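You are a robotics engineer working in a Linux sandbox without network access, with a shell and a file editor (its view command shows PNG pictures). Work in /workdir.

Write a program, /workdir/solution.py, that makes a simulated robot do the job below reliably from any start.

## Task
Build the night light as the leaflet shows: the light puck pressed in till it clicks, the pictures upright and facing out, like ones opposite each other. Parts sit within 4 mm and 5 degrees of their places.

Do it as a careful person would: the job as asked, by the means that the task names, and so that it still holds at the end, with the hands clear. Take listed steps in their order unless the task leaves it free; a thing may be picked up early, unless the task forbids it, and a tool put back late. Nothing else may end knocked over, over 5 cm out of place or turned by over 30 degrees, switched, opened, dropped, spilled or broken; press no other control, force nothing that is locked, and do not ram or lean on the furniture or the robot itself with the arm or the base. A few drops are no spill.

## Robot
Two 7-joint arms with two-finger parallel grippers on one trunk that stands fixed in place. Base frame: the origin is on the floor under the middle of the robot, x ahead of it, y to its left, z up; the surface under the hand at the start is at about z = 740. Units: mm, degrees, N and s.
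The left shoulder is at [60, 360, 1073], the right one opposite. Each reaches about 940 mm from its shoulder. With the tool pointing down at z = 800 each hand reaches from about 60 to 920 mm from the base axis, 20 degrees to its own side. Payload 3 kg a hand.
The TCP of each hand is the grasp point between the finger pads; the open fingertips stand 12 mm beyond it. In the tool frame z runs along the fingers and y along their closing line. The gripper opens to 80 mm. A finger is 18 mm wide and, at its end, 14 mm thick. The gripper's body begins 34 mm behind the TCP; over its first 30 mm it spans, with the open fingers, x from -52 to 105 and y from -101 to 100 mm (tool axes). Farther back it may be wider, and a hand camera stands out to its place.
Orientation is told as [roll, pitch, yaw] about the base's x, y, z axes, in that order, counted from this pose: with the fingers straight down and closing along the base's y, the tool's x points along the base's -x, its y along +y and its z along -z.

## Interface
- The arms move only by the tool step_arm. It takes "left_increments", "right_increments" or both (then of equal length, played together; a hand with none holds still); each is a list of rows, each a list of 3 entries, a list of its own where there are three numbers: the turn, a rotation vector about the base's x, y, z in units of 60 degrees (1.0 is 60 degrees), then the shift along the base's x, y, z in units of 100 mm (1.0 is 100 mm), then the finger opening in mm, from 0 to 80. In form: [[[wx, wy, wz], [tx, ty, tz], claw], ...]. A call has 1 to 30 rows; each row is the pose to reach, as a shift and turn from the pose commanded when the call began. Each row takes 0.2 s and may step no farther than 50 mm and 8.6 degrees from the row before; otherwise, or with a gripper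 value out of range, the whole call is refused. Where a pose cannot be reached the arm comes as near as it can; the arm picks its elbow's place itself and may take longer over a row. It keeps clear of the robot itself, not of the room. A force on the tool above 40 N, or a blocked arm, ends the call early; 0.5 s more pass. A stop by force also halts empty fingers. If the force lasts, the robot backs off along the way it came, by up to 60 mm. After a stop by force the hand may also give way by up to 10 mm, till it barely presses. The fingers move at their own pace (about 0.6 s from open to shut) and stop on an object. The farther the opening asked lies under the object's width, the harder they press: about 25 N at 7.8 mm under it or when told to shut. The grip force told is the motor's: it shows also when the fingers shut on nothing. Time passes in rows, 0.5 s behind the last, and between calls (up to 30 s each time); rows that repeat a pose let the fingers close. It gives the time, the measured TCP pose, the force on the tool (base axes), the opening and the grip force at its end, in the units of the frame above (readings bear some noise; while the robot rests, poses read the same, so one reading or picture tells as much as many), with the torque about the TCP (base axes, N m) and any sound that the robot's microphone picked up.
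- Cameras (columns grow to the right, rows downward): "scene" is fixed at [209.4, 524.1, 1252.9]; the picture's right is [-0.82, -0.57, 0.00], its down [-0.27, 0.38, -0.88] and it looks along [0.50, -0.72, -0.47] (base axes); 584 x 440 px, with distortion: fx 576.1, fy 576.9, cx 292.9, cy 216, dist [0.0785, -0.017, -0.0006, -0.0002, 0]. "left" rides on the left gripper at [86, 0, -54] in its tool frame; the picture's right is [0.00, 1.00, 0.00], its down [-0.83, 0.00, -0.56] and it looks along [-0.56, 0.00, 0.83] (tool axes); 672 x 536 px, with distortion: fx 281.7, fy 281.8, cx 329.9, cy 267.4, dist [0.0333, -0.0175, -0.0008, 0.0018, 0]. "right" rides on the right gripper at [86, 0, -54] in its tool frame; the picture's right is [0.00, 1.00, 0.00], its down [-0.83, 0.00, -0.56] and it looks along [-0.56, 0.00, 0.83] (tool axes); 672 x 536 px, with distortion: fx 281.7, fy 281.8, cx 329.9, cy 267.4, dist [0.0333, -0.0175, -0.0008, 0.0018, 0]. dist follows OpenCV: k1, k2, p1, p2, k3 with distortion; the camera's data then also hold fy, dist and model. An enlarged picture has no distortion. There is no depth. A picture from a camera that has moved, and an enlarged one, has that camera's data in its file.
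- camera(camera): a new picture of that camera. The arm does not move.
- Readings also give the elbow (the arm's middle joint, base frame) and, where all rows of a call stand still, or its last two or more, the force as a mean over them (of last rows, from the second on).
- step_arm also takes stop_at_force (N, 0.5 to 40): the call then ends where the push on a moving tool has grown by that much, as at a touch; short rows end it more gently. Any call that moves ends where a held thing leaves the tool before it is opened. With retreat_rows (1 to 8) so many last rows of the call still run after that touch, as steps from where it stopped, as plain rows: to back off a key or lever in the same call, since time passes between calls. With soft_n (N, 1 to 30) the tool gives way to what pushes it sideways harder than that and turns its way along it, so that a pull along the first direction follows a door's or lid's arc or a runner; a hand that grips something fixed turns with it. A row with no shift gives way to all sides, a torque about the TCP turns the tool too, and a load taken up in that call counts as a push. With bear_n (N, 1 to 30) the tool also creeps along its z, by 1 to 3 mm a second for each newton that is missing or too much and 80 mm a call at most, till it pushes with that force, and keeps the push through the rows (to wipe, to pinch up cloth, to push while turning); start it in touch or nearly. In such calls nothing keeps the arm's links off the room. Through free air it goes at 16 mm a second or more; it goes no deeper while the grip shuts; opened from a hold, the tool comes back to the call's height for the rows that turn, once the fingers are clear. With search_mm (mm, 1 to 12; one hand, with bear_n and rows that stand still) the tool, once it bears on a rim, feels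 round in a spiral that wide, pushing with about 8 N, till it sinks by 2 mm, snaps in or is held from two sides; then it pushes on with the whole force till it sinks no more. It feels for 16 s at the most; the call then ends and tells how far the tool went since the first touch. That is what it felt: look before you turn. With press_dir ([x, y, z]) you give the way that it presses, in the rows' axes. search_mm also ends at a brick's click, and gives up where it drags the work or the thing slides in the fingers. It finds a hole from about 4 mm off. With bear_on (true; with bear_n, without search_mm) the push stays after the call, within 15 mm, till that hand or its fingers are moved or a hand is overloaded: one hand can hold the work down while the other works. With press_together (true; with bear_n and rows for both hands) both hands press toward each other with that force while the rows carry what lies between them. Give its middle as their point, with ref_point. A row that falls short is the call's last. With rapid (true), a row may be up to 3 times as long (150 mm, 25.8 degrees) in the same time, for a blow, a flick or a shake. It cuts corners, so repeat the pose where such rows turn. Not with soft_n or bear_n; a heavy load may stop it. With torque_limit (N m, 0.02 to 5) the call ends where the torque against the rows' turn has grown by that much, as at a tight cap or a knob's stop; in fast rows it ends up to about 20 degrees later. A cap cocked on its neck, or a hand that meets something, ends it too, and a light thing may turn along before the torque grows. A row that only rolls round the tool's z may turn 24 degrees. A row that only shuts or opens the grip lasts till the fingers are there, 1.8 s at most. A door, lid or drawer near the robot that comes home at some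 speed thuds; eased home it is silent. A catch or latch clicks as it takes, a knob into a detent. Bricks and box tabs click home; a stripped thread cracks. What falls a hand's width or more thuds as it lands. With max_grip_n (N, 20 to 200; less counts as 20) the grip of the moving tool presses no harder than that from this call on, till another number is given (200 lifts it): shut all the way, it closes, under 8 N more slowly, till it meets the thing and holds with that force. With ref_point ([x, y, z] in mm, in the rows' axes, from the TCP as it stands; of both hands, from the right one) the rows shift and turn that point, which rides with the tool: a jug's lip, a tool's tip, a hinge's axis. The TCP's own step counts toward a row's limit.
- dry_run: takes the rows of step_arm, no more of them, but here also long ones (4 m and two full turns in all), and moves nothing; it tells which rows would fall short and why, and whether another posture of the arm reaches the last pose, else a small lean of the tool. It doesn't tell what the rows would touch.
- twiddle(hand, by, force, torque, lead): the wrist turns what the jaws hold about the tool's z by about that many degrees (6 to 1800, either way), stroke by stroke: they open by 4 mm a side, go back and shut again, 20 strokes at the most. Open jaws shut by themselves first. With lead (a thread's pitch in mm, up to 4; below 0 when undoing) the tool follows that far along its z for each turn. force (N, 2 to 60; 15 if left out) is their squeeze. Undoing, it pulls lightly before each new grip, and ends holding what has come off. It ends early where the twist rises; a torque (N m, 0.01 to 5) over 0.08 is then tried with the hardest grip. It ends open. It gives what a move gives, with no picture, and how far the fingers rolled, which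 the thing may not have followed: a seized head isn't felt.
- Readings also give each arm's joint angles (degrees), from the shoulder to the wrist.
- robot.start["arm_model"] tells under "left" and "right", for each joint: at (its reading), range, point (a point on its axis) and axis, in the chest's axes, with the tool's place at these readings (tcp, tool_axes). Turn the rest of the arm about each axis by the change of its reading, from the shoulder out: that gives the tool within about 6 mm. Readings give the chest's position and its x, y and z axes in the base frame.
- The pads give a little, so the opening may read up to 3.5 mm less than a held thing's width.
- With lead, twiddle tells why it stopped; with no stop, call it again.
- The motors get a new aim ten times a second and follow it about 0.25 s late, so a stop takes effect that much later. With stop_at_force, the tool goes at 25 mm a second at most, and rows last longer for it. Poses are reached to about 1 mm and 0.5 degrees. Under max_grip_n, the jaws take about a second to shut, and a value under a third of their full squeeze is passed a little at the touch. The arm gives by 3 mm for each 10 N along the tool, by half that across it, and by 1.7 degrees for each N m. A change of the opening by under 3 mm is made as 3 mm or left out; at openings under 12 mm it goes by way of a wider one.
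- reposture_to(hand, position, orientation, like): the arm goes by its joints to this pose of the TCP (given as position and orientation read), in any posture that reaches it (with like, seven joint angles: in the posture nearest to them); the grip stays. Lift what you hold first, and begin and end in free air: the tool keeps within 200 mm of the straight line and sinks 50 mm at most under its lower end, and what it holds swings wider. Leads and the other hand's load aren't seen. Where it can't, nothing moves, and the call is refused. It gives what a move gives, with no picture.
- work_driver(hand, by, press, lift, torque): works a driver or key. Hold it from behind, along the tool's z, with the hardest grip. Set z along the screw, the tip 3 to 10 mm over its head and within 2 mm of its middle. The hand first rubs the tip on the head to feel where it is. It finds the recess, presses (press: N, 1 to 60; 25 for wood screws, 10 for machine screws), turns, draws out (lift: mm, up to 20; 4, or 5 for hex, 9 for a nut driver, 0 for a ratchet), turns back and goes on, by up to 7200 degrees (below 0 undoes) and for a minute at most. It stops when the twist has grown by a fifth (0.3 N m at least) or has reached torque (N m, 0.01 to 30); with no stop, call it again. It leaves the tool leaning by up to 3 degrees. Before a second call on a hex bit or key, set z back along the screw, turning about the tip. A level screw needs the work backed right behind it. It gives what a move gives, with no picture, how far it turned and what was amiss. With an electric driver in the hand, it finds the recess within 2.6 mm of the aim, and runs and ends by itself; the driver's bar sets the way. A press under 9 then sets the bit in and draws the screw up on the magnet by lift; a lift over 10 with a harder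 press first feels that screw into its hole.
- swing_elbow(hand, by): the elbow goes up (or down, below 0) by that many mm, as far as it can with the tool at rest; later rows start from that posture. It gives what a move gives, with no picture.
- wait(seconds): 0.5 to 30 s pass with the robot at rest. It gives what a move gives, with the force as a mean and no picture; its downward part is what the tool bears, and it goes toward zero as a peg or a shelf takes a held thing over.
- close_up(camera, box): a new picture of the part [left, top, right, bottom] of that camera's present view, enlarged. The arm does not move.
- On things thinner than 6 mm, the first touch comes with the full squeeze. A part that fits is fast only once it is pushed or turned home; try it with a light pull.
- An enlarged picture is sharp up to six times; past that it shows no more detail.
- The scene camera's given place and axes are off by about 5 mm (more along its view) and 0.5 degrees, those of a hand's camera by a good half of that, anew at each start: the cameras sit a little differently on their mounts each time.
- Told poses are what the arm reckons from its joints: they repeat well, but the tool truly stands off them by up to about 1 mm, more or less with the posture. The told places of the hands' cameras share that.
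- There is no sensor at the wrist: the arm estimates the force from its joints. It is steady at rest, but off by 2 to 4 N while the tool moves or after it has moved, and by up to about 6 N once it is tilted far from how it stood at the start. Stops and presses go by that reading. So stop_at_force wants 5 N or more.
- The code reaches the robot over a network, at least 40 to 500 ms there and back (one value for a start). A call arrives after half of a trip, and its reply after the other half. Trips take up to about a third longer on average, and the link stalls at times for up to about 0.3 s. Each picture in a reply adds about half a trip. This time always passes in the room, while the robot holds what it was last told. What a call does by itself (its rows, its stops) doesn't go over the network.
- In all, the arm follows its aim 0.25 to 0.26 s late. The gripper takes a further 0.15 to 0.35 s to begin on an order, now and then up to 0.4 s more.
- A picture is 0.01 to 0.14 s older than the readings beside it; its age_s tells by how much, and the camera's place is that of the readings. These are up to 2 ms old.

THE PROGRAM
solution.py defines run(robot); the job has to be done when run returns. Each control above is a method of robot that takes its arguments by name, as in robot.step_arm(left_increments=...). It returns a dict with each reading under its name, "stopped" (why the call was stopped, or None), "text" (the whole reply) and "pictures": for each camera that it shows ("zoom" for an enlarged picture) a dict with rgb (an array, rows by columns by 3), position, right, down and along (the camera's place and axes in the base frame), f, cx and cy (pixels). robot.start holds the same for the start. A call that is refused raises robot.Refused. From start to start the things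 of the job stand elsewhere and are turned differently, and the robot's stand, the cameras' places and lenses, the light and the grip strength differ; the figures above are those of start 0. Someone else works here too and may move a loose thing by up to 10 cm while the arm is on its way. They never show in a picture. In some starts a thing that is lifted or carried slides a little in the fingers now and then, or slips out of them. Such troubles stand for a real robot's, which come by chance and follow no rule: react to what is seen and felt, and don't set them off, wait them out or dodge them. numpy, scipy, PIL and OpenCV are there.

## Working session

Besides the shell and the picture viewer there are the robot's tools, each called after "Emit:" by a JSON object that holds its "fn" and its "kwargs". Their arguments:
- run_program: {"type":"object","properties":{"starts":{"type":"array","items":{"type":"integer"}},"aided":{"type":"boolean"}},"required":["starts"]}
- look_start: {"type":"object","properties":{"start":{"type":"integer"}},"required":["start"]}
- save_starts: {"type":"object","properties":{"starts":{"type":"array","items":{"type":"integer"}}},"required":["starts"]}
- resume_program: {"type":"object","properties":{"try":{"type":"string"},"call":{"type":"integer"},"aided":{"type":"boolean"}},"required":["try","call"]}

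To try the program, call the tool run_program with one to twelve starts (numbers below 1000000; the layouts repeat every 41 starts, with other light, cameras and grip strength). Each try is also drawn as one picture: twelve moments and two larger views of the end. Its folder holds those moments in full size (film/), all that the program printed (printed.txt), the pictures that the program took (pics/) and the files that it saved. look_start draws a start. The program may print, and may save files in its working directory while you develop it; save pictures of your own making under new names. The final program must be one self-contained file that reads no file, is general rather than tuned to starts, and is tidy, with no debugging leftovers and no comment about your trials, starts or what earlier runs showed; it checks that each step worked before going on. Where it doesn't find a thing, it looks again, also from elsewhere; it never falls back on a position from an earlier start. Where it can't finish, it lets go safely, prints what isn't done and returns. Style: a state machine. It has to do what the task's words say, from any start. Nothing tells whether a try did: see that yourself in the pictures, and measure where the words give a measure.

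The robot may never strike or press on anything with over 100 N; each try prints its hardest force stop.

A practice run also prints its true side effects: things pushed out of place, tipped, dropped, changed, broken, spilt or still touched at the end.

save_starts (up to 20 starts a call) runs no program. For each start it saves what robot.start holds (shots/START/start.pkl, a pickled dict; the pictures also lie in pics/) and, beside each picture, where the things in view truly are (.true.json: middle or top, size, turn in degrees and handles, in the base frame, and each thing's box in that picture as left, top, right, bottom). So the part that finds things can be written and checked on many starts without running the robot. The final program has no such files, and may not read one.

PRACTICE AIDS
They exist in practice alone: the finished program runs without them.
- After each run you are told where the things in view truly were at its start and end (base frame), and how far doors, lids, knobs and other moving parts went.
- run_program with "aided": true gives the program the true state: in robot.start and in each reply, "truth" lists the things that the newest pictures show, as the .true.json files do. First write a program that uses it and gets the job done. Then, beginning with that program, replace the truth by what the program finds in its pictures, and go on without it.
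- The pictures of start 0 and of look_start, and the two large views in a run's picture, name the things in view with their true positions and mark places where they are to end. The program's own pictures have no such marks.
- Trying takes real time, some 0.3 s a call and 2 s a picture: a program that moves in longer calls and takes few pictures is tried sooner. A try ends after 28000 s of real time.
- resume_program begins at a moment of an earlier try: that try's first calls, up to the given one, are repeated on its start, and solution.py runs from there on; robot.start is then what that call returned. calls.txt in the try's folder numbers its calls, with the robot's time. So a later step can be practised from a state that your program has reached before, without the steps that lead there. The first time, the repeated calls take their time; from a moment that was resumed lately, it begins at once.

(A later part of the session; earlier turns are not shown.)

```bash
cd /workdir; sed -n 1,430p src_v7/60_job.py
```

```text
# ---------------------------------------------------------------------------
# The parts
# ---------------------------------------------------------------------------

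@dataclasses.dataclass(frozen=True)
class Kind:
    shape: Shape
    side: str           # the hand that fits it
    period: int         # turning it by this much about its z changes nothing; 0 for a round part
    grip_yaws: range    # ways to turn the hand for a grip
    grip_height: float  # of the TCP above its foot
    claw: float         # opening on the way to it
    width: float        # opening while it is held
    squeeze: float
    entry: float        # how far above its seat it first meets its mate

    @property
    def overhang(self):
        """How far it reaches above the TCP."""
        return self.shape.corners[:, 2].max() - self.grip_height


PUCK_KIND = Kind(PUCK, "left", 0, range(0, 360, 15), 31.5, 32, 12.5, 40, RECESS_DEPTH)
DIFFUSER_KIND = Kind(DIFFUSER, "left", 0, range(0, 360, 15), 28, 46, 28.5, 25, 16)
POST_KIND = Kind(POST, "left", 90, range(0, 360, 90), 63, 30, 16, 40, TENON_LENGTH)
PANEL_KIND = Kind(PANEL, "right", 360, range(90, 360, 180), 63, 18, 3, 40, POST_LENGTH)
ROOF_KIND = Kind(ROOF, "right", 90, range(0, 360, 90), 45, 40, 20.7, 60, 7)

# How the parts that stand free show on a chart: the height, half sides or radius, and band of their outline.
OUTLINES = {PUCK_KIND: (TRAY_FLOOR + PUCK_TOP, 20, 10),
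            DIFFUSER_KIND: (32, 16, 12),
            ROOF_KIND: (BASE_TOP, (56, 56), 12)}

# Seats, in the frame of the base. The panels go round it, each with its picture outward.
PUCK_SEAT = upright((0, 0, BASE_TOP - RECESS_DEPTH))
DIFFUSER_SEAT = shifted(PUCK_SEAT, (0, 0, PUCK_TOP))
POST_SEATS = [upright((x, y, BASE_TOP)) for x, y in HOLES]
PANEL_SEATS = [upright((0, 0, 0), yaw) @ upright((HOLE_OFFSET, 0, BASE_TOP), 180) for yaw in (0, -90, 180, 90)]
ROOF_SEAT = upright((0, 0, BASE_TOP + POST_LENGTH - ROOF_KIND.entry))

SQUARE_YAWS = np.arange(-45, 45, 2)
HALF_TURN = upright((0, 0, 0), 180)


@dataclasses.dataclass(eq=False)
class Thing:
    name: str
    shape: Shape
    frame: np.ndarray = None


@dataclasses.dataclass(eq=False)
class Part(Thing):
    kind: Kind = None
    tray: Thing = None
    slot: np.ndarray = None     # in the frame of the tray, for a part that stands in a rack
    seat: np.ndarray = None     # in the frame of the base
    colour: str = None
    sought: bool = False        # a hand has gone for it, so it may have left its slot
    fitted: bool = False

    @property
    def unread(self):
        """Whether it is a panel whose picture has not been looked at yet."""
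        return self.kind is PANEL_KIND and self.colour is None

    @property
    def tilted(self):
        return self.frame is not None and self.frame[2, 2] < 0.99

    @property
    def lying(self):
        return self.tilted and self.frame[2, 2] < 0.8

    @property
    def middle(self):
        return place(self.frame, self.shape.middle)

    def seatings(self, hold):
        """The tool poses, in the frame of the base, that put the part in its seat if it is held like this."""
        return [self.seat @ upright((0, 0, 0), yaw) @ inverse(hold) for yaw in range(0, 360, self.kind.period or 15)]


@dataclasses.dataclass(frozen=True)
class Handle:
    """A way to move the base."""
    thing: Thing        # what the fingers touch
    tool: np.ndarray    # the tool's pose, in the frame of the base
    claw: float         # opening on the way to it
    width: float        # opening while it is held; 0 where the fingers only drag it, and so cannot turn it


def outline(shape, frame, margin):
    """Corners of a box round the shape."""
    return place(frame, box(*zip(shape.corners.min(axis=0) - margin, shape.corners.max(axis=0) + margin)))


def gap_between(one, one_frame, other, other_frame):
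    into = inverse(other_frame) @ one_frame
    return min(other.gap(place(into, one.skin)), one.gap(place(inverse(into), other.skin)))


def workable(demands, base, spare):
    return all(any(hand.works_at(base @ tool, spare) for tool in tools) for hand, tools in demands)


def read_panel(view, frame, screens):
    """The colour of a panel, and whether the face that the view shows bears a figure."""
    y, z = np.meshgrid(np.arange(-30.0, 31), np.arange(22.0, 76))
    points = place(frame, np.stack([0 * y, y, z], axis=-1))
    rgb = view.sample(view.project(points))
    seen = view.sees(points.reshape(-1, 3), screens).reshape(y.shape)
    green = cv2.GaussianBlur(rgb[..., 1], (3, 3), 0.7)
    darker = green < 0.8 * ndimage.grey_closing(green, (25, 25))
    return max(("pink", "blue"), key=lambda colour: likeness(colour, rgb)[seen].sum()), darker[seen].mean() > 0.12


# ---------------------------------------------------------------------------
# The job
# ---------------------------------------------------------------------------

class State(enum.Enum):
    SURVEY = enum.auto()
    SEEK = enum.auto()
    MAKE_ROOM = enum.auto()
    NEXT_PART = enum.auto()
    LOCATE = enum.auto()
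    GRASP = enum.auto()
    CARRY = enum.auto()
    ALIGN = enum.auto()
    INSERT = enum.auto()
    PRESS = enum.auto()
    CHECK = enum.auto()
    PUT_BACK = enum.auto()
    GIVE_UP = enum.auto()
    WITHDRAW = enum.auto()
    DONE = enum.auto()


class Job:
    """The left hand fits the puck, the diffuser and the posts; then it watches the right hand fit the rest."""

    VISITS = 8      # to one state for one part, before the job is given up
    HANDLING = (State.GRASP, State.CARRY, State.ALIGN, State.INSERT, State.PRESS, State.CHECK, State.PUT_BACK)

    # Where the left and the right hand look over the table from: x, y and pitch.
    SURVEY_SPOTS = (((660, 130, 15), (660, -230, 15)),
                    ((700, 200, 0), (700, -130, 0)),
                    ((560, 260, 10), (560, -360, 10)))
    # The yaws and pitches from which a hand looks at one spot.
    SIDES = ((70, 0), (-20, 30), (-110, 0), (-20, 0), (25, -5), (-65, -5), (-20, -15))

    def __init__(self, robot):
        self.robot = robot
        self.hands = {side: Hand(robot, side) for side in ("left", "right")}
        self.left, self.right = self.hands.values()
        self.base = Thing("base", BASE)
        beige, green = self.trays = Thing("beige tray", BEIGE_TRAY), Thing("green tray", GREEN_TRAY)
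        stock = [("puck", PUCK_KIND, beige, None, PUCK_SEAT), ("diffuser", DIFFUSER_KIND, beige, None, DIFFUSER_SEAT),
                 *[("post", POST_KIND, beige, *spots) for spots in zip(POST_SLOTS, POST_SEATS)],
                 *[("panel", PANEL_KIND, green, *spots) for spots in zip(PANEL_SLOTS, PANEL_SEATS)],
                 ("roof", ROOF_KIND, green, None, ROOF_SEAT)]
        self.parts = [Part(name, kind.shape, None, kind, *rest) for name, kind, *rest in stock]
        self.table_edge = None
        self.hand, self.part = self.left, self.parts[0]
        self.grasp_pose = None      # of the tool, as it takes the part
        self.origin = None          # of the part, as it was taken
        self.hold = None            # of the part, in the tool frame
        self.seat = None            # of the part, once it is in its place
        self.last_touch = None      # where the part was last in the hand or under it
        self.visits = collections.Counter()

    def run(self):
        """Each state is the method of its name, which returns the next state."""
        after_trouble = {State.GIVE_UP: State.WITHDRAW, State.WITHDRAW: State.DONE}
        state = State.SURVEY
        while state is not State.DONE:
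            self.visits[state, self.part] += 1
            if self.visits[state, self.part] > self.VISITS:
                state = State.GIVE_UP
            try:
                state = getattr(self, state.name.lower())()
            except (Trouble, self.robot.Refused) as trouble:
                print(f"{state.name}: {trouble}")
                if state in self.HANDLING:
                    self.last_touch = self.hand.tool[:3, 3]
                state = after_trouble.get(state, State.SURVEY)
        missing = [part.name for part in self.parts if not part.fitted]
        print("Not fitted: " + ", ".join(missing) if missing else "The night light is built.")

    # What is where

    def other(self, hand):
        return self.right if hand is self.left else self.left

    @property
    def eye(self):
        """The hand that looks at the parts: the working one, unless its camera is dazzled."""
        return self.other(self.hand) if self.hand.dazzled else self.hand

    def things(self, *but):
        return [each for each in (self.base, *self.trays, *self.parts) if each.frame is not None and each not in but]

    def screens(self, *but):
        return [(thing.shape, thing.frame, -0.3) for thing in self.things(*but)]

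    def set_base(self, frame):
        """The base is at this pose, and with it all that is fitted to it."""
        self.base.frame = frame
        for part in self.parts:
            if part.fitted:
                part.frame = frame @ part.seat

    def set_tray(self, tray, frame):
        """The tray is at this pose, and with it the parts that still stand in its rack."""
        tray.frame = frame
        for part in self.parts:
            if part.tray is tray and part.slot is not None and not part.sought:
                part.frame = frame @ part.slot

    def look(self, hand, points=None):
        return hand.look(points, self.other(hand).shapes())

    def overview(self, hand):
        """A view of the table under the hand; for a dazzled hand, the other one comes over to take it."""
        if not hand.dazzled:
            return self.look(hand)
        eye, point = self.other(hand), (*hand.tool[:2, 3], TABLE_Z)
        before = eye.tool
        self.park(hand)
        self.travel(eye, eye.aimed(point, 450, -70 * eye.sign, 0))
        view = self.look(eye)
        self.travel(eye, before)
        return view

    def fit_base(self, views, span):
        """Finds the base round where it is believed to be; returns the support."""
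        frame, support = fit(views, BASE, self.base.frame, (span, span, 0, 0, 0, 2 + span / 4), (2, 2, 0.5, 0, 0, 2),
                             screens=self.screens(self.base))
        if support > 0.6:
            self.set_base(frame)
        return support

    def find_base(self, span):
        if self.fit_base([self.look(self.eye, outline(BASE, self.base.frame, span + 4))], span) <= 0.6:
            raise Trouble("the base is not where it was")

    def take_stock(self, views):
        """Finds the trays, the base and the parts still to come; returns what is missing."""
        for tray, colour, half in zip(self.trays, ("beige", "green"), ((100, 95), (100, 120))):
            frame, score = Chart(views, TRAY_RIM, colour).best(half, 10, np.arange(-60, 61, 2))
            if score < 0.4:
                return [tray]
            self.set_tray(tray, frame)
        if not self.spot_base(views):
            return [self.base]
        table = Chart(views, 0, "grey").values[:, np.abs(Chart.Y[0] - self.base.frame[1, 3]) < 100].mean(axis=1)
        if self.table_edge is None:
            self.table_edge = Chart.X[np.argmax(ndimage.minimum_filter1d(table, 9, origin=-4) > 0.8), 0]
        held = self.part if self.hand.load else None
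        loose = [part for part in self.parts if (part.slot is None or part.sought) and not part.fitted]
        return [part for part in loose if part is not held and not part.tilted and not self.spot(part, views)]

    def spot_base(self, views):
        before, begun = self.base.frame, self.parts[0].fitted
        allowed = Chart.within(before, 130, 130) if begun else True
        frame, score = Chart(views, BASE_TOP, "brown").best(
            (56, 56), 12, SQUARE_YAWS, allowed & ~Chart.within(self.trays[1].frame, 120, 140))
        if not begun:
            self.set_base(frame)
            return score > 0.5
        fits = []
        for guess in (before, upright(frame[:3, 3], yaw_of(before) + wrap(yaw_of(frame) - yaw_of(before), 90))):
            self.set_base(guess)
            fits.append((self.fit_base(views, 12), self.base.frame))
        support, frame = max(fits, key=lambda found: found[0])
        self.set_base(frame if support > 0.6 and (distance(frame, before) > 4 or angle(frame, before) > 3) else before)
        return support > 0.6

    def spot(self, part, views):
        """Finds a part in its slot or its seat, or standing free in its tray or near where it was last seen."""
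        guesses = [self.base.frame @ part.seat] if part.sought else []
        if part.slot is not None:
            guesses.append(part.tray.frame @ part.slot)
        if part.kind in OUTLINES:
            allowed = Chart.within(part.tray.frame, 100, 110)
            if part.frame is not None:
                allowed |= Chart.within(upright(part.frame[:3, 3]), 140, 140)
            if part.kind is ROOF_KIND:
                allowed &= ~Chart.within(self.base.frame, 70, 70)
            height, half, band = OUTLINES[part.kind]
            yaws = SQUARE_YAWS if part.kind.period else (0,)
            frame, score = Chart(views, height, part.shape.colour).best(half, band, yaws, allowed)
            if score > 0.45:
                guesses.append(lifted(frame, self.floor_at(frame)))
        turn, screens = 3 if part.kind.period else 0, self.screens(part)
        fits = [fit(views, part.shape, guess, (5, 5, 0, 0, 0, turn), (3, 3, 0.2, 0, 0, turn), screens=screens)
                for guess in guesses]
        frame, support = max(fits, key=lambda found: found[1], default=(None, 0.0))
        if support > 0.5:
            part.frame = frame
        return support > 0.5

    def floor_at(self, frame):
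        """How far above the table a thing stands at this spot."""
        for each in self.trays:
            if (np.abs(place(inverse(each.frame), frame[:3, 3])) < each.shape.corners.max(axis=0))[:2].all():
                return TRAY_FLOOR
        return 0.0

    def shows(self, part, tool):
        """The share of the part that other things leave in view of the camera, from this tool pose."""
        into = inverse(tool)
        screens = [(shape, into @ frame, margin) for shape, frame, margin in self.screens(part)]
        return self.eye.lens.sees(place(into @ part.frame, part.shape.skin), screens).mean()

    def sight(self, part, spans):
        """Looks closely for the part round where it is believed to stand; returns its pose and the view."""
        turn = 3 if part.kind.period or part.lying else 0
        level, best = inverse(part.frame) @ upright(part.frame[:3, 3]), (0.0, None, None)
        for span in spans:
            if best[0] < 0.8:
                view = self.look(self.eye, outline(part.shape, part.frame, span + 3))
                frame, support = fit([view], part.shape, part.frame, (span, span, 0, 0, 0, turn),
                                     (3, 3, 0.2, 0, 0, turn), level, self.screens(part))
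                best = max(best, (support, frame, view), key=lambda found: found[0])
        if best[0] < 0.55:
            raise Trouble(f"the {part.name} is not where it was")
        return best[1:]

    def find_standing(self, part):
        """Finds the part closely, from above its grip if it shows from there; a panel aslant, to see its face."""
        hand, grip = self.eye, self.choose_grip(part)
        above = lifted(grip, part.kind.overhang + 52)
        if part.kind is PANEL_KIND:
            above = tool_pose(above[:3, 3], tool_yaw(grip) - wrap(tool_yaw(grip)) / 2)
        while self.clearance(hand.shapes(above)) < 10:
            above = lifted(above, 10)
        spots = [above] + [hand.aimed(part.middle, 230, yaw, 0) for yaw in (0, 45, -45, 90, -90)]
        spots += [hand.aimed(part.middle, 300, yaw * hand.sign, -20) for yaw in (-45, -30, -60)]
        spots = [spot for spot in spots if hand.reaches(spot, 2) and self.shows(part, spot) > 0.4] or [above]
        self.travel(hand, spots[(self.visits[State.LOCATE, part] - 1) % len(spots)])
        frame, view = self.sight(part, (10, 24))
        if part.slot is not None and distance(frame, part.tray.frame @ part.slot) < 12:
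            self.set_tray(part.tray, shifted(part.tray.frame, (*(frame - part.tray.frame @ part.slot)[:2, 3], 0)))
        return frame, view

    def look_round(self, point, span, points=None):
        """Views of a spot on the table from several sides."""
        hand, target, views = self.eye, np.array([*point[:2], TABLE_Z + 30]), []
        spots = [hand.aimed(target, span, yaw * hand.sign, pitch) for yaw, pitch in self.SIDES]
        for spot in sorted([spot for spot in spots if hand.reaches(spot, 2)][:4], key=hand.unwrapped_yaw):
            self.travel(hand, spot)
            views.append(self.look(hand, points))
        if not views:
            raise Trouble(f"the {hand.side} hand cannot look there")
        return views

    def guess_attitude(self, part, views):
        """The likeliest pose of a part that may lie anyhow round where it was last touched."""
        others = self.screens(part, *self.trays, *([] if part.kind is ROOF_KIND else [self.base]))
        twins = [screen for screen in others if screen[0].colour == part.shape.colour]
        cloud = Cloud(views, self.last_touch, part.shape.colour, twins, others)
        found = [cloud.best(part.shape, radius) for radius in (30, 100, 210)]
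        guesses = [frame for frame, score in found if score > 0.08]
        return clearly_best([refine(views, part.shape, frame, (5, 5, 5, 8, 8, 8), pose(part.shape.middle),
                                    self.screens(part), (3, 2, 1.4, 1, 1)) for frame in [part.frame] + guesses])[0]

    def size_up(self, part, guess):
        """Looks closely, from several sides, at a part that may lie anyhow; returns its pose and a view."""
        shape, pivot, screens, fits = part.shape, pose(part.shape.middle), self.screens(part), []
        views = self.look_round(place(guess, shape.middle), 260, outline(shape, guess, 20))
        for flip, spin in itertools.product((0, 180), set(part.kind.period * np.arange(4) / 4)):
            way = guess @ pivot @ pose(turn=(flip, 0, 0)) @ upright((0, 0, 0), spin) @ inverse(pivot)
            way = search(views, shape, way, (5, 5, 16, 0, 0, 0), pivot, screens)
            fits.append(refine(views, shape, way, (3, 3, 3, 4, 4, 8), pivot, screens, (1.4, 1, 0.7, 0.7, 0.5)))
        frame, support = max(fits, key=lambda found: found[1] - angle(found[0], part.frame) / 6000)
        if support < 0.7:
            raise Trouble(f"the {part.name} was not made out")
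        return frame, views[0]

    def sort_panel(self, panel, view):
        """Reads which way the panel faces, and gives it the seat opposite its like or beside the first panel."""
        colour, figure = read_panel(view, panel.frame, self.screens(panel))
        colours = [each.colour for each in self.parts if each.colour] + [colour]
        if colours.count(colour) > 2:
            raise Trouble("the panel's colour was not made out")
        if figure != (place(inverse(panel.frame), view.frame[:3, 3])[0] < 0):
            panel.frame, panel.slot = panel.frame @ HALF_TURN, panel.slot @ HALF_TURN
        panel.colour, panel.seat = colour, PANEL_SEATS[(colour != colours[0]) + 2 * (colours.count(colour) - 1)]

    def view_seat(self):
        """The seat's pose and views of the part, taken from the same spot so that the arm's own errors cancel."""
        part = self.part
        if self.hand is self.left:
            self.find_base(5)
            return self.base.frame @ part.seat, [self.look(self.eye, outline(part.shape, part.frame, 5))]
        seat = self.base.frame @ part.seat
        posts, frame = (GATE, seat) if part.kind is PANEL_KIND else (CORNER_POSTS, lifted(self.base.frame, BASE_TOP))
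        points = np.vstack([outline(posts, frame, 6), outline(part.shape, part.frame, 6)])
        screens = self.screens(*[each for each in self.parts if each.kind is POST_KIND])
        views = [self.look(hand, points) for hand in (self.right, self.left) if not hand.dazzled]
        seen, support, second = frame, 1.0, 1.0
        if part.kind is PANEL_KIND and not self.right.dazzled:
            seen, support = fit(views[:1], posts, frame, (4, 4, 0, 0, 0, 2), (2, 2, 0.5, 0, 0, 2), screens=screens)
        if not self.left.dazzled:
            watched, second = fit(views[-1:], posts, seen, (5, 5, 3, 0, 0, 0), (2, 2, 2, 0, 0, 0.3), screens=screens)
            views[-1].frame = seen @ inverse(watched) @ views[-1].frame
        if min(support, second) < 0.55:
            raise Trouble("the posts are not where they were")
        return seen @ inverse(frame) @ seat, views

    def find_held(self, views):
        """The pose of the part in the fingers, where it may have slid or turned."""
        part, hand = self.part, self.hand
        doubt, slide = (3, 1, 3, 0.5, 3, 2 if part.kind.period else 0), part.kind.overhang / 2 + 5

        def fit_held(slip, spans):
            guess = hand.tool @ slip @ self.hold
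            return fit(views, part.shape, guess, spans, doubt, inverse(self.hold), self.screens(part))

        found = clearly_best([fit_held(pose(), (4, 0, 4, 0, 4, 0)),
                              fit_held(pose((0, 0, slide)), (8, 0, slide + 3, 0, 0, 0))])
        for turn in [(0, 0, 0)] + [turn for by in (7, -7, 14, -14) for turn in ((0, by, 0), (0, 0, by))]:
            if found[1] < 0.78:
                found = clearly_best([found, fit_held(pose((0, 0, slide), turn), (12, 0, slide + 3, 0, 4, 0))])
        if found[1] < 0.55:
            raise Trouble(f"the {part.name} was not made out in the fingers")
        return found[0]
```

```bash
cd /workdir; sed -n 431,845p src_v7/60_job.py
```

```text
    def measure(self):
        """Finds the seat, and how the part lies in the fingers; a held panel shows its face only to the other hand."""
        part, hand = self.part, self.hand
        part.frame = hand.tool @ self.hold
        seat, views = self.view_seat()
        if not (part.kind is PANEL_KIND and self.left.dazzled):
            part.frame = self.find_held(views)
            self.hold = inverse(hand.tool) @ part.frame
        turn = wrap(yaw_of(part.frame) - yaw_of(seat))
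        self.seat = seat @ upright((0, 0, 0), turn - wrap(turn, part.kind.period) if part.kind.period else turn)

    # Planning

    def clearance(self, solids, *but):
        """The least gap between these (shape, frame) pairs and the table or anything on it."""
        least = 30.0
        for shape, frame in solids:
            least = min(least, place(frame, shape.corners)[:, 2].min() - TABLE_Z + 5)
            for thing in self.things(*but):
                if distance(frame, thing.frame) < 300:
                    least = min(least, gap_between(shape, frame, thing.shape, thing.frame))
        return least

    def roomiest(self, options, part):
        """The first of the tool poses that leaves the hand room on its way down, else the one with the most, else None.

        A tight pose is better than one with more slant.
        """
        hand, opening, best, most = self.hand, part.kind.claw, None, 1.0
        for tool in options:
            if most > 2.5 and slant_of(tool) > slant_of(best) + 5:
                break
            solids = [solid for rise in (0, 25, 50) for solid in hand.shapes(lifted(tool, rise), opening)]
            room = self.clearance(solids, part)
            if room > most and hand.gets_to(tool):
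                best, most = tool, room
            if most > 5:
                break
        return best

    def grips(self, part, hand, pitches=(0, -14, 14, -26, 26), drops=(0,), rises=(0,)):
        """Tool poses within the hand's reach that grip the part; the handiest first.

        Drops move the grip toward the part's foot, rises away from the table.
        """
        kind, tools = part.kind, []
        for pitch, rise, drop, yaw in itertools.product(pitches, rises, drops, kind.grip_yaws):
            tool = part.frame @ tool_pose((0, 0, kind.grip_height + min(abs(pitch), 26) / 14 - drop), yaw, pitch)
            sunk = TABLE_Z + self.floor_at(tool) + 3 - place(tool, finger_pads(kind.claw).corners)[:, 2].min()
            if slant_of(tool) < 50 and abs(tool[2, 1]) < 0.2:
                tools.append(lifted(tool, max(sunk, rise)))
        return sorted(filter(hand.works_at, tools), key=lambda tool: hand.awkwardness(tool, part.frame[:3, 2]))

    def placing(self, part, hold):
        """The handiest tool pose that puts the part, held like this, in its seat; None if there is none."""
        tools = filter(self.hand.works_at, [self.base.frame @ tool for tool in part.seatings(hold)])
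        return self.roomiest(sorted(tools, key=self.hand.awkwardness), part)

    def fitting_grip(self, part):
        """The handiest grip with which the part can be fitted; None if there is none."""
        grips = self.grips(part, self.hand, (-14, -26, -45, -55)) if part.lying else self.grips(part, self.hand)
        useful = (grip for grip in grips if self.placing(part, inverse(grip) @ part.frame) is not None)
        return self.roomiest(useful, part)

    def choose_grip(self, part):
        """A grip for fitting the part or, if it lies badly, for moving it."""
        grip = self.fitting_grip(part)
        if grip is None and part.lying:
            grips = self.grips(part, self.hand, (90, -90, 70, -70, 110, -110, 135, -135),
                               part.kind.grip_height * np.array([0.3, 0, 0.6]), (0, 6, 11))
            grip = self.roomiest(sorted(grips, key=self.hand.awkwardness), part)
        if grip is None:
            raise Trouble(f"the {self.hand.side} hand has no way to get at the {part.name}")
        return grip

    def resting_place(self):
        """Where to lay down a part that was found lying, so that it can be taken again with a grip for fitting it."""
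        part, axis = self.part, self.origin[:3, 2]
        middle = place(self.origin, part.shape.middle)
        level = turned(self.origin, middle, math.degrees(math.asin(axis[2])) * unit(np.cross(UP, axis)))
        thickness = middle[2] - place(level, part.shape.corners)[:, 2].min()
        for x, y, turn in itertools.product((-28, -50, -68), (0, 35, -35), range(0, 360, 30)):
            spot = place(part.tray.frame, (x, y, TRAY_FLOOR + thickness))
            part.frame = shifted(turned(level, middle, (0, 0, turn)), spot - middle)
            tool = part.frame @ inverse(self.hold)
            room = self.clearance([(part.shape, part.frame), *self.hand.shapes(tool, part.kind.claw)], part)
            if room > 4 and self.hand.works_at(tool) and self.hand.gets_to(tool):
                grip = self.fitting_grip(part)
                if grip is not None and self.hand.reaches(grip, 50):
                    return part.frame
        return self.origin

    def demands(self):
        """For each square part to come: a hand, and tool poses on the base of which it has to reach one.

        The part is to be gripped as straight as it can be. A panel not yet read may face either way and need any seat.
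        """
        cases = [part for part in self.parts if part.kind.period and not (part.fitted or part.unread or part.tilted)]
        cases += [dataclasses.replace(part, frame=part.frame @ upright((0, 0, 0), turn), seat=seat)
                  for part in self.parts if part.unread for turn in (0, 180) for seat in PANEL_SEATS]
        found = []
        for part in cases:
            hand = self.hands[part.kind.side]
            grips = self.grips(part, hand)
            axis = part.frame[:3, 2]
            straight = [grip for grip in grips if slant_of(grip, axis) < slant_of(grips[0], axis) + 1]
            sure = [grip for grip in straight if hand.works_at(grip, 10)]
            holds = [inverse(grip) @ part.frame for grip in sure or straight]
            found.append((hand, [tool for hold in holds for tool in part.seatings(hold)]))
        return found

    def handles(self, hand):
        """Ways to move the base, the best first.

        The bare base is pinched between its recess and a side, or else dragged with shut fingers in the recess.
        """
        if self.parts[0].fitted:
            return [Handle(part, inverse(self.base.frame) @ grip, part.kind.width + 15, part.kind.width)
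                    for part in self.parts[::-1] if part.fitted for grip in self.grips(part, hand)]
        slants = (0, 28.5), (25, 31), (-15, 30), (38, 31)
        pinches = [Handle(self.base, upright((0, 0, 0), side) @ tool_pose((0, 37, height), flip, pitch), 50, 35)
                   for pitch, height in slants for side in range(0, 360, 90) for flip in (0, 180)]
        return pinches + [Handle(self.base, tool_pose((0, 0, height), yaw, pitch), 0, 0)
                          for pitch, height in slants for yaw in range(0, 360, 30)]

    def plan_slide(self, demands):
        """The nearest free spot for the base at which both hands can work all round it, with a hand and a handle.

        Where no single slide gets there, the spot is just nearer to the robot.
        """
        start, usable = self.base.frame, []
        lamp = [self.base, *[part for part in self.parts if part.fitted]]
        for hand in sorted(self.hands.values(), key=lambda each: -each.sign * start[1, 3]):
            for handle in self.handles(hand):
                leeway = self.clearance(hand.shapes(start @ handle.tool, handle.claw), handle.thing)
                if leeway > 4 and hand.works_at(start @ handle.tool, 5) and not hand.dazzled:
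                    usable.append((hand, handle, min(10, leeway - 1)))
        moves = sorted(itertools.product(range(-300, 21, 10), range(-150, 151, 10), range(-36, 37, 6)),
                       key=lambda move: math.hypot(move[0], move[1]) + 1.5 * abs(move[2]))
        aims = [(move, demands, margin) for margin in (16, 6) for move in moves]
        aims += [(move, [], 10) for move in moves if move[0] <= -100]

        def room(frame):
            return min(gap_between(BASE, frame, thing.shape, thing.frame) for thing in self.things(*lamp))

        at_start = room(start)
        for (x, y, turn), needs, margin in aims:
            spot = shifted(start, (x, y, 0)) @ upright((0, 0, 0), turn)
            on_table = place(spot, BASE.corners)[:, 0].min() > self.table_edge + 30
            if not (on_table and workable(needs, spot, margin) and room(spot) > margin):
                continue
            way = [between(start, spot, share) for share in np.linspace(0, 1, 6)]
            if any(room(frame) < min(margin / 2, at_start - 1) for frame in way):
                continue
            for hand, handle, leeway in usable:
                if (handle.width or not turn) and hand.reaches(spot @ handle.tool) and all(
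                        self.clearance(hand.shapes(frame @ handle.tool, handle.claw), *lamp) > leeway for frame in way):
                    return spot, hand, handle
        raise Trouble("there is no spot for the base that both hands reach")

    # Getting about

    def cruise_height(self, hand, *tools):
        """The height of the TCP at which the hand and its load pass over everything."""
        carried = (self.part,) if hand.load else ()
        tops = [place(thing.frame, thing.shape.corners)[:, 2].max() for thing in self.things(*carried)]
        corners = np.vstack([shape.corners for shape, _ in hand.shapes()]
                            + [place(self.hold, part.shape.corners) for part in carried])
        hanging = -min((corners @ tool[2, :3]).min() for tool in tools)
        return max(tops, default=TABLE_Z + 150) + 18 + sum(part.kind.overhang for part in carried) + hanging

    def travel(self, hand, goal):
        height = max(self.cruise_height(hand, hand.tool, goal), min(hand.tool[2, 3], goal[2, 3]))
        hand.rise_to(height)
        if hand.twisted and not hand.load:
            hand.unwind()
        hand.cross_to(lifted(goal, max(height - goal[2, 3], 0)))
        if goal[2, 3] < height:
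            hand.move(goal)

    def park(self, hand):
        if not hand.resting:
            self.travel(hand, hand.rest)

    def stand_by(self):
        """The idle hand goes to watch the lamp across its corner, farther off for a second attempt, or it rests."""
        idle = self.other(self.hand)
        side = np.clip(135 + wrap(idle.sign * yaw_of(self.base.frame), 90), 105, 165)
        span = 340 + 40 * min(self.visits[State.CARRY, self.part], 2)
        spot = idle.aimed(place(self.base.frame, (0, 0, 115)), span, idle.sign * (side - 180), -33)
        if idle.dazzled or (self.hand is self.left and not self.left.dazzled):
            self.park(idle)
        elif distance(idle.tool, spot) > 20:
            self.travel(idle, spot)

    def step_away(self):
        self.hand.move(lifted(self.hand.tool, self.part.kind.overhang + 18), 10)
        self.hand.open(80)
        self.hand.move(lifted(self.hand.tool, 35))

    def back_off(self, hand):
        """Lifts the hand clear; an empty hand first lets go of anything that it may touch."""
        if not hand.load:
            hand.open(min(80, hand.opening + 8))
        hand.rise_to(TABLE_Z + 200, 20)
        if not hand.load:
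            hand.open(80)

    # States

    def survey(self):
        """Looks over the table from above, from more and more spots until everything is found."""
        part, views, missing = self.part, [], self.trays
        hands = sorted((self.hand, self.other(self.hand)), key=lambda hand: hand.resting)
        self.back_off(self.hand)
        for count in range(len(self.SURVEY_SPOTS)):
            spots = self.SURVEY_SPOTS[(self.visits[State.SURVEY, part] - 1 + count) % len(self.SURVEY_SPOTS)]
            for hand in hands:
                x, y, pitch = spots[hand is self.right]
                self.travel(hand, tool_pose((x, y, 1070), 0, pitch))
                if hand.white is None:
                    hand.calibrate()
            if self.left.white is not None and self.right.white is not None:
                views += [self.overview(hand) for hand in hands]
                if self.hand.load:
                    part.frame = self.hand.tool @ self.hold
                    for view in views[-2:]:
                        view.hands.append((part.shape, part.frame, 5.0))
                missing = self.take_stock(views)
                if not missing:
                    break
        astray = part.sought and not part.fitted and not self.hand.load
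        if any(thing is not part or not astray for thing in missing):
            raise Trouble("not found: " + ", ".join(thing.name for thing in missing))
        return State.SEEK if astray and (missing or part.tilted or part.slot is not None) else State.MAKE_ROOM

    def seek(self):
        """Looks from several sides for a part that may have fallen over: first widely, then closely."""
        self.park(self.other(self.eye))
        guess = self.guess_attitude(self.part, self.look_round(self.last_touch, 290))
        self.part.frame, _ = self.size_up(self.part, guess)
        return State.MAKE_ROOM

    def make_room(self):
        """Slides the base, as little as will do, to where both hands can work all round it."""
        if self.hand.load:
            return State.NEXT_PART if self.visits[State.CARRY, self.part] % 3 else State.PUT_BACK
        demands = self.demands()
        if workable(demands, self.base.frame, 8 if self.visits[State.MAKE_ROOM, self.parts[0]] == 1 else 2):
            return State.NEXT_PART
        spot, self.hand, handle = self.plan_slide(demands)
        hand = self.hand
        self.park(self.other(hand))
        hand.open(80)
        self.travel(hand, lifted(self.base.frame @ handle.tool, 100))
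        self.find_base(10)
        hand.open(handle.claw)
        tool = upright((*self.base.frame[:2, 3], TABLE_Z), yaw_of(self.base.frame)) @ handle.tool
        hand.settle(lifted(tool, 22))
        self.find_base(2)
        if hand.feel(tool, 8, 2):
            hand.grip(25)
            if abs(hand.opening - handle.width) < 3:
                hand.feel(spot @ handle.tool, 15, 5)
                moved = hand.tool @ inverse(handle.tool)
                self.set_base(upright((*moved[:2, 3], TABLE_Z), yaw_of(moved)))
            hand.open(handle.claw)
        hand.move(lifted(hand.tool, 100))
        hand.open(80)
        self.find_base(22)
        return State.MAKE_ROOM

    def next_part(self):
        """Chooses the next part by the leaflet; one that has fallen over or is hemmed in comes after its like."""
        waiting = [part for part in self.parts if not part.fitted]
        if not waiting:
            return State.WITHDRAW
        like = [part for part in waiting if part.kind is waiting[0].kind]
        self.hand = self.hands[like[0].kind.side]
        if like[0].kind is POST_KIND:
            for post in like:
                post.seat = POST_SEATS[-len(like)]
        if not self.hand.load:
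            self.part = next((part for part in like if not part.lying and self.fitting_grip(part) is not None), like[0])
        self.stand_by()
        return State.CARRY if self.hand.load else State.LOCATE

    def locate(self):
        """Finds the part closely, reads it if it is a panel, and chooses a grip."""
        part = self.part
        part.sought, self.last_touch = True, part.middle
        self.hand.open(80)
        if self.hand.dazzled:
            self.park(self.hand)
        part.frame, view = self.size_up(part, part.frame) if part.tilted else self.find_standing(part)
        if part.unread:
            self.sort_panel(part, view)
        self.stand_by()
        self.grasp_pose = self.choose_grip(part)
        return State.GRASP

    def grasp(self):
        """Looks once more just above the part, comes down by feel, and checks the width of what the fingers hold."""
        part, hand, kind = self.part, self.hand, self.part.kind
        hand.open(kind.claw)
        if angle(hand.tool, self.grasp_pose) > 8 or distance(hand.tool, self.grasp_pose) > kind.overhang + 70:
            self.travel(hand, lifted(self.grasp_pose, kind.overhang + 52))
        hand.move(lifted(self.grasp_pose, kind.overhang + 38))
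        hand.settle(lifted(self.grasp_pose, kind.overhang + 18))
        seen = self.sight(part, (2,))[0] if not hand.dazzled and self.shows(part, hand.tool) > 0.4 else part.frame
        if distance(seen, part.frame) > (8 if kind is PANEL_KIND else 4) or not hand.feel(self.grasp_pose, 8, 4):
            raise Trouble(f"the {part.name} is not between the fingers")
        hand.settle(self.grasp_pose)
        hand.grip(kind.squeeze)
        if abs(hand.opening - kind.width) > 2.2:
            raise Trouble(f"the fingers did not close on the {part.name}")
        hand.load, hand.sounds = hand.opening, ""
        self.origin, self.hold = part.frame, inverse(self.grasp_pose) @ part.frame
        hand.move(lifted(self.grasp_pose, 24), 8)
        return State.CARRY

    def carry(self):
        """Brings the part over its seat, if it can be fitted as it is held."""
        kind, tool = self.part.kind, self.placing(self.part, self.hold)
        if tool is None:
            return State.PUT_BACK
        self.travel(self.hand, lifted(tool, kind.entry + kind.overhang + 18))
        return State.ALIGN

    def align(self):
        """Brings the part just above its seat, until the pictures confirm that it is there."""
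        part, hover = self.part, self.part.kind.entry + 5
        for _ in range(5):
            self.measure()
            self.hand.settle(lifted(self.seat, hover) @ inverse(self.hold), 8)
            if distance(part.frame, lifted(self.seat, hover)) < 1.5:
                return State.INSERT
        raise Trouble(f"the {part.name} would not line up")

    def insert(self):
        """Lowers the part by feel, and lets go only once it has reached the depth of its seat."""
        part, hand = self.part, self.hand
        tool = self.seat @ inverse(self.hold)
        entered = hand.feel(lifted(tool, max(part.kind.entry - 5, 1)), 8, 1.5)
        if entered and part.kind.entry > 10:
            entered = hand.feel(lifted(tool, 3), 10, 4)
        if entered:
            hand.feel(lifted(tool, -4), 8, 1.0)
        if hand.tool[2, 3] - tool[2, 3] > (4.5 if part.kind is PUCK_KIND else 2.5):
            hand.move(lifted(tool, part.kind.entry + 8), 8)
            return State.ALIGN
        hand.open(part.kind.width + 8)
        part.frame = self.seat
        return State.PRESS if part.kind is PUCK_KIND else State.CHECK

    def press(self):
        """Presses on the puck with a fingertip on each side of its light, harder and harder until it clicks."""
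        hand = self.hand
        tool = tool_pose(place(self.seat, (0, 0, PUCK_TOP + 12)), tool_yaw(hand.tool))
        hand.move(lifted(hand.tool, 8), 8)
        hand.settle(lifted(tool, 5))
        for depth in range(3, 40, 3):
            if "snap" in hand.sounds or not hand.try_move(lifted(tool, -depth), 1.5):
                break
        self.part.fitted = "snap" in hand.sounds
        hand.move(lifted(tool, 5), 8)
        if not self.part.fitted:
            raise Trouble("the puck did not click")
        self.step_away()
        return State.NEXT_PART

    def check(self):
        """Looks whether the part sits in its seat; if it stands off, it is taken again."""
        part = self.part
        self.step_away()
        if self.hand is self.right:
            self.find_base(4)
        seat, views = self.view_seat()
        sideways, turn = (0 if part.kind is PANEL_KIND else 1), (2 if part.kind.period else 0)
        doubt, screens = (2, 2 * sideways, 2, 1, 1, turn), self.screens(part)
        seated = refine(views, part.shape, seat, doubt, screens=screens)
        proud = fit(views, part.shape, lifted(seat, 6), (3, 3 * sideways, 9, 0, 0, 0), doubt, screens=screens)
        frame, support = clearly_best([seated, proud])
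        if support < 0.55 or distance(frame, seat) > 3.5 or angle(frame, seat) > 4:
            raise Trouble(f"the {part.name} does not sit in its seat")
        part.fitted, part.frame = True, seat
        return State.NEXT_PART

    def put_back(self):
        """Lowers the held part by feel to where it was taken from or, if it was lying, to a handier place."""
        if self.origin[2, 2] < 0.8:
            self.origin = self.resting_place()
        tool = self.origin @ inverse(self.hold)
        self.travel(self.hand, lifted(tool, 24))
        self.hand.feel(lifted(tool, -2), 8, 1.5)
        self.hand.open(self.part.kind.width + 8)
        self.part.frame, self.last_touch = self.origin, tool[:3, 3]
        return State.SURVEY

    def give_up(self):
        """Sets down whatever is held."""
        if self.hand.load:
            self.put_back()
        return State.WITHDRAW

    def withdraw(self):
        """Takes both hands clear."""
        for hand in (self.hand, self.other(self.hand)):
            self.back_off(hand)
            self.park(hand)
        return State.DONE


def run(robot):
    Job(robot).run()
```

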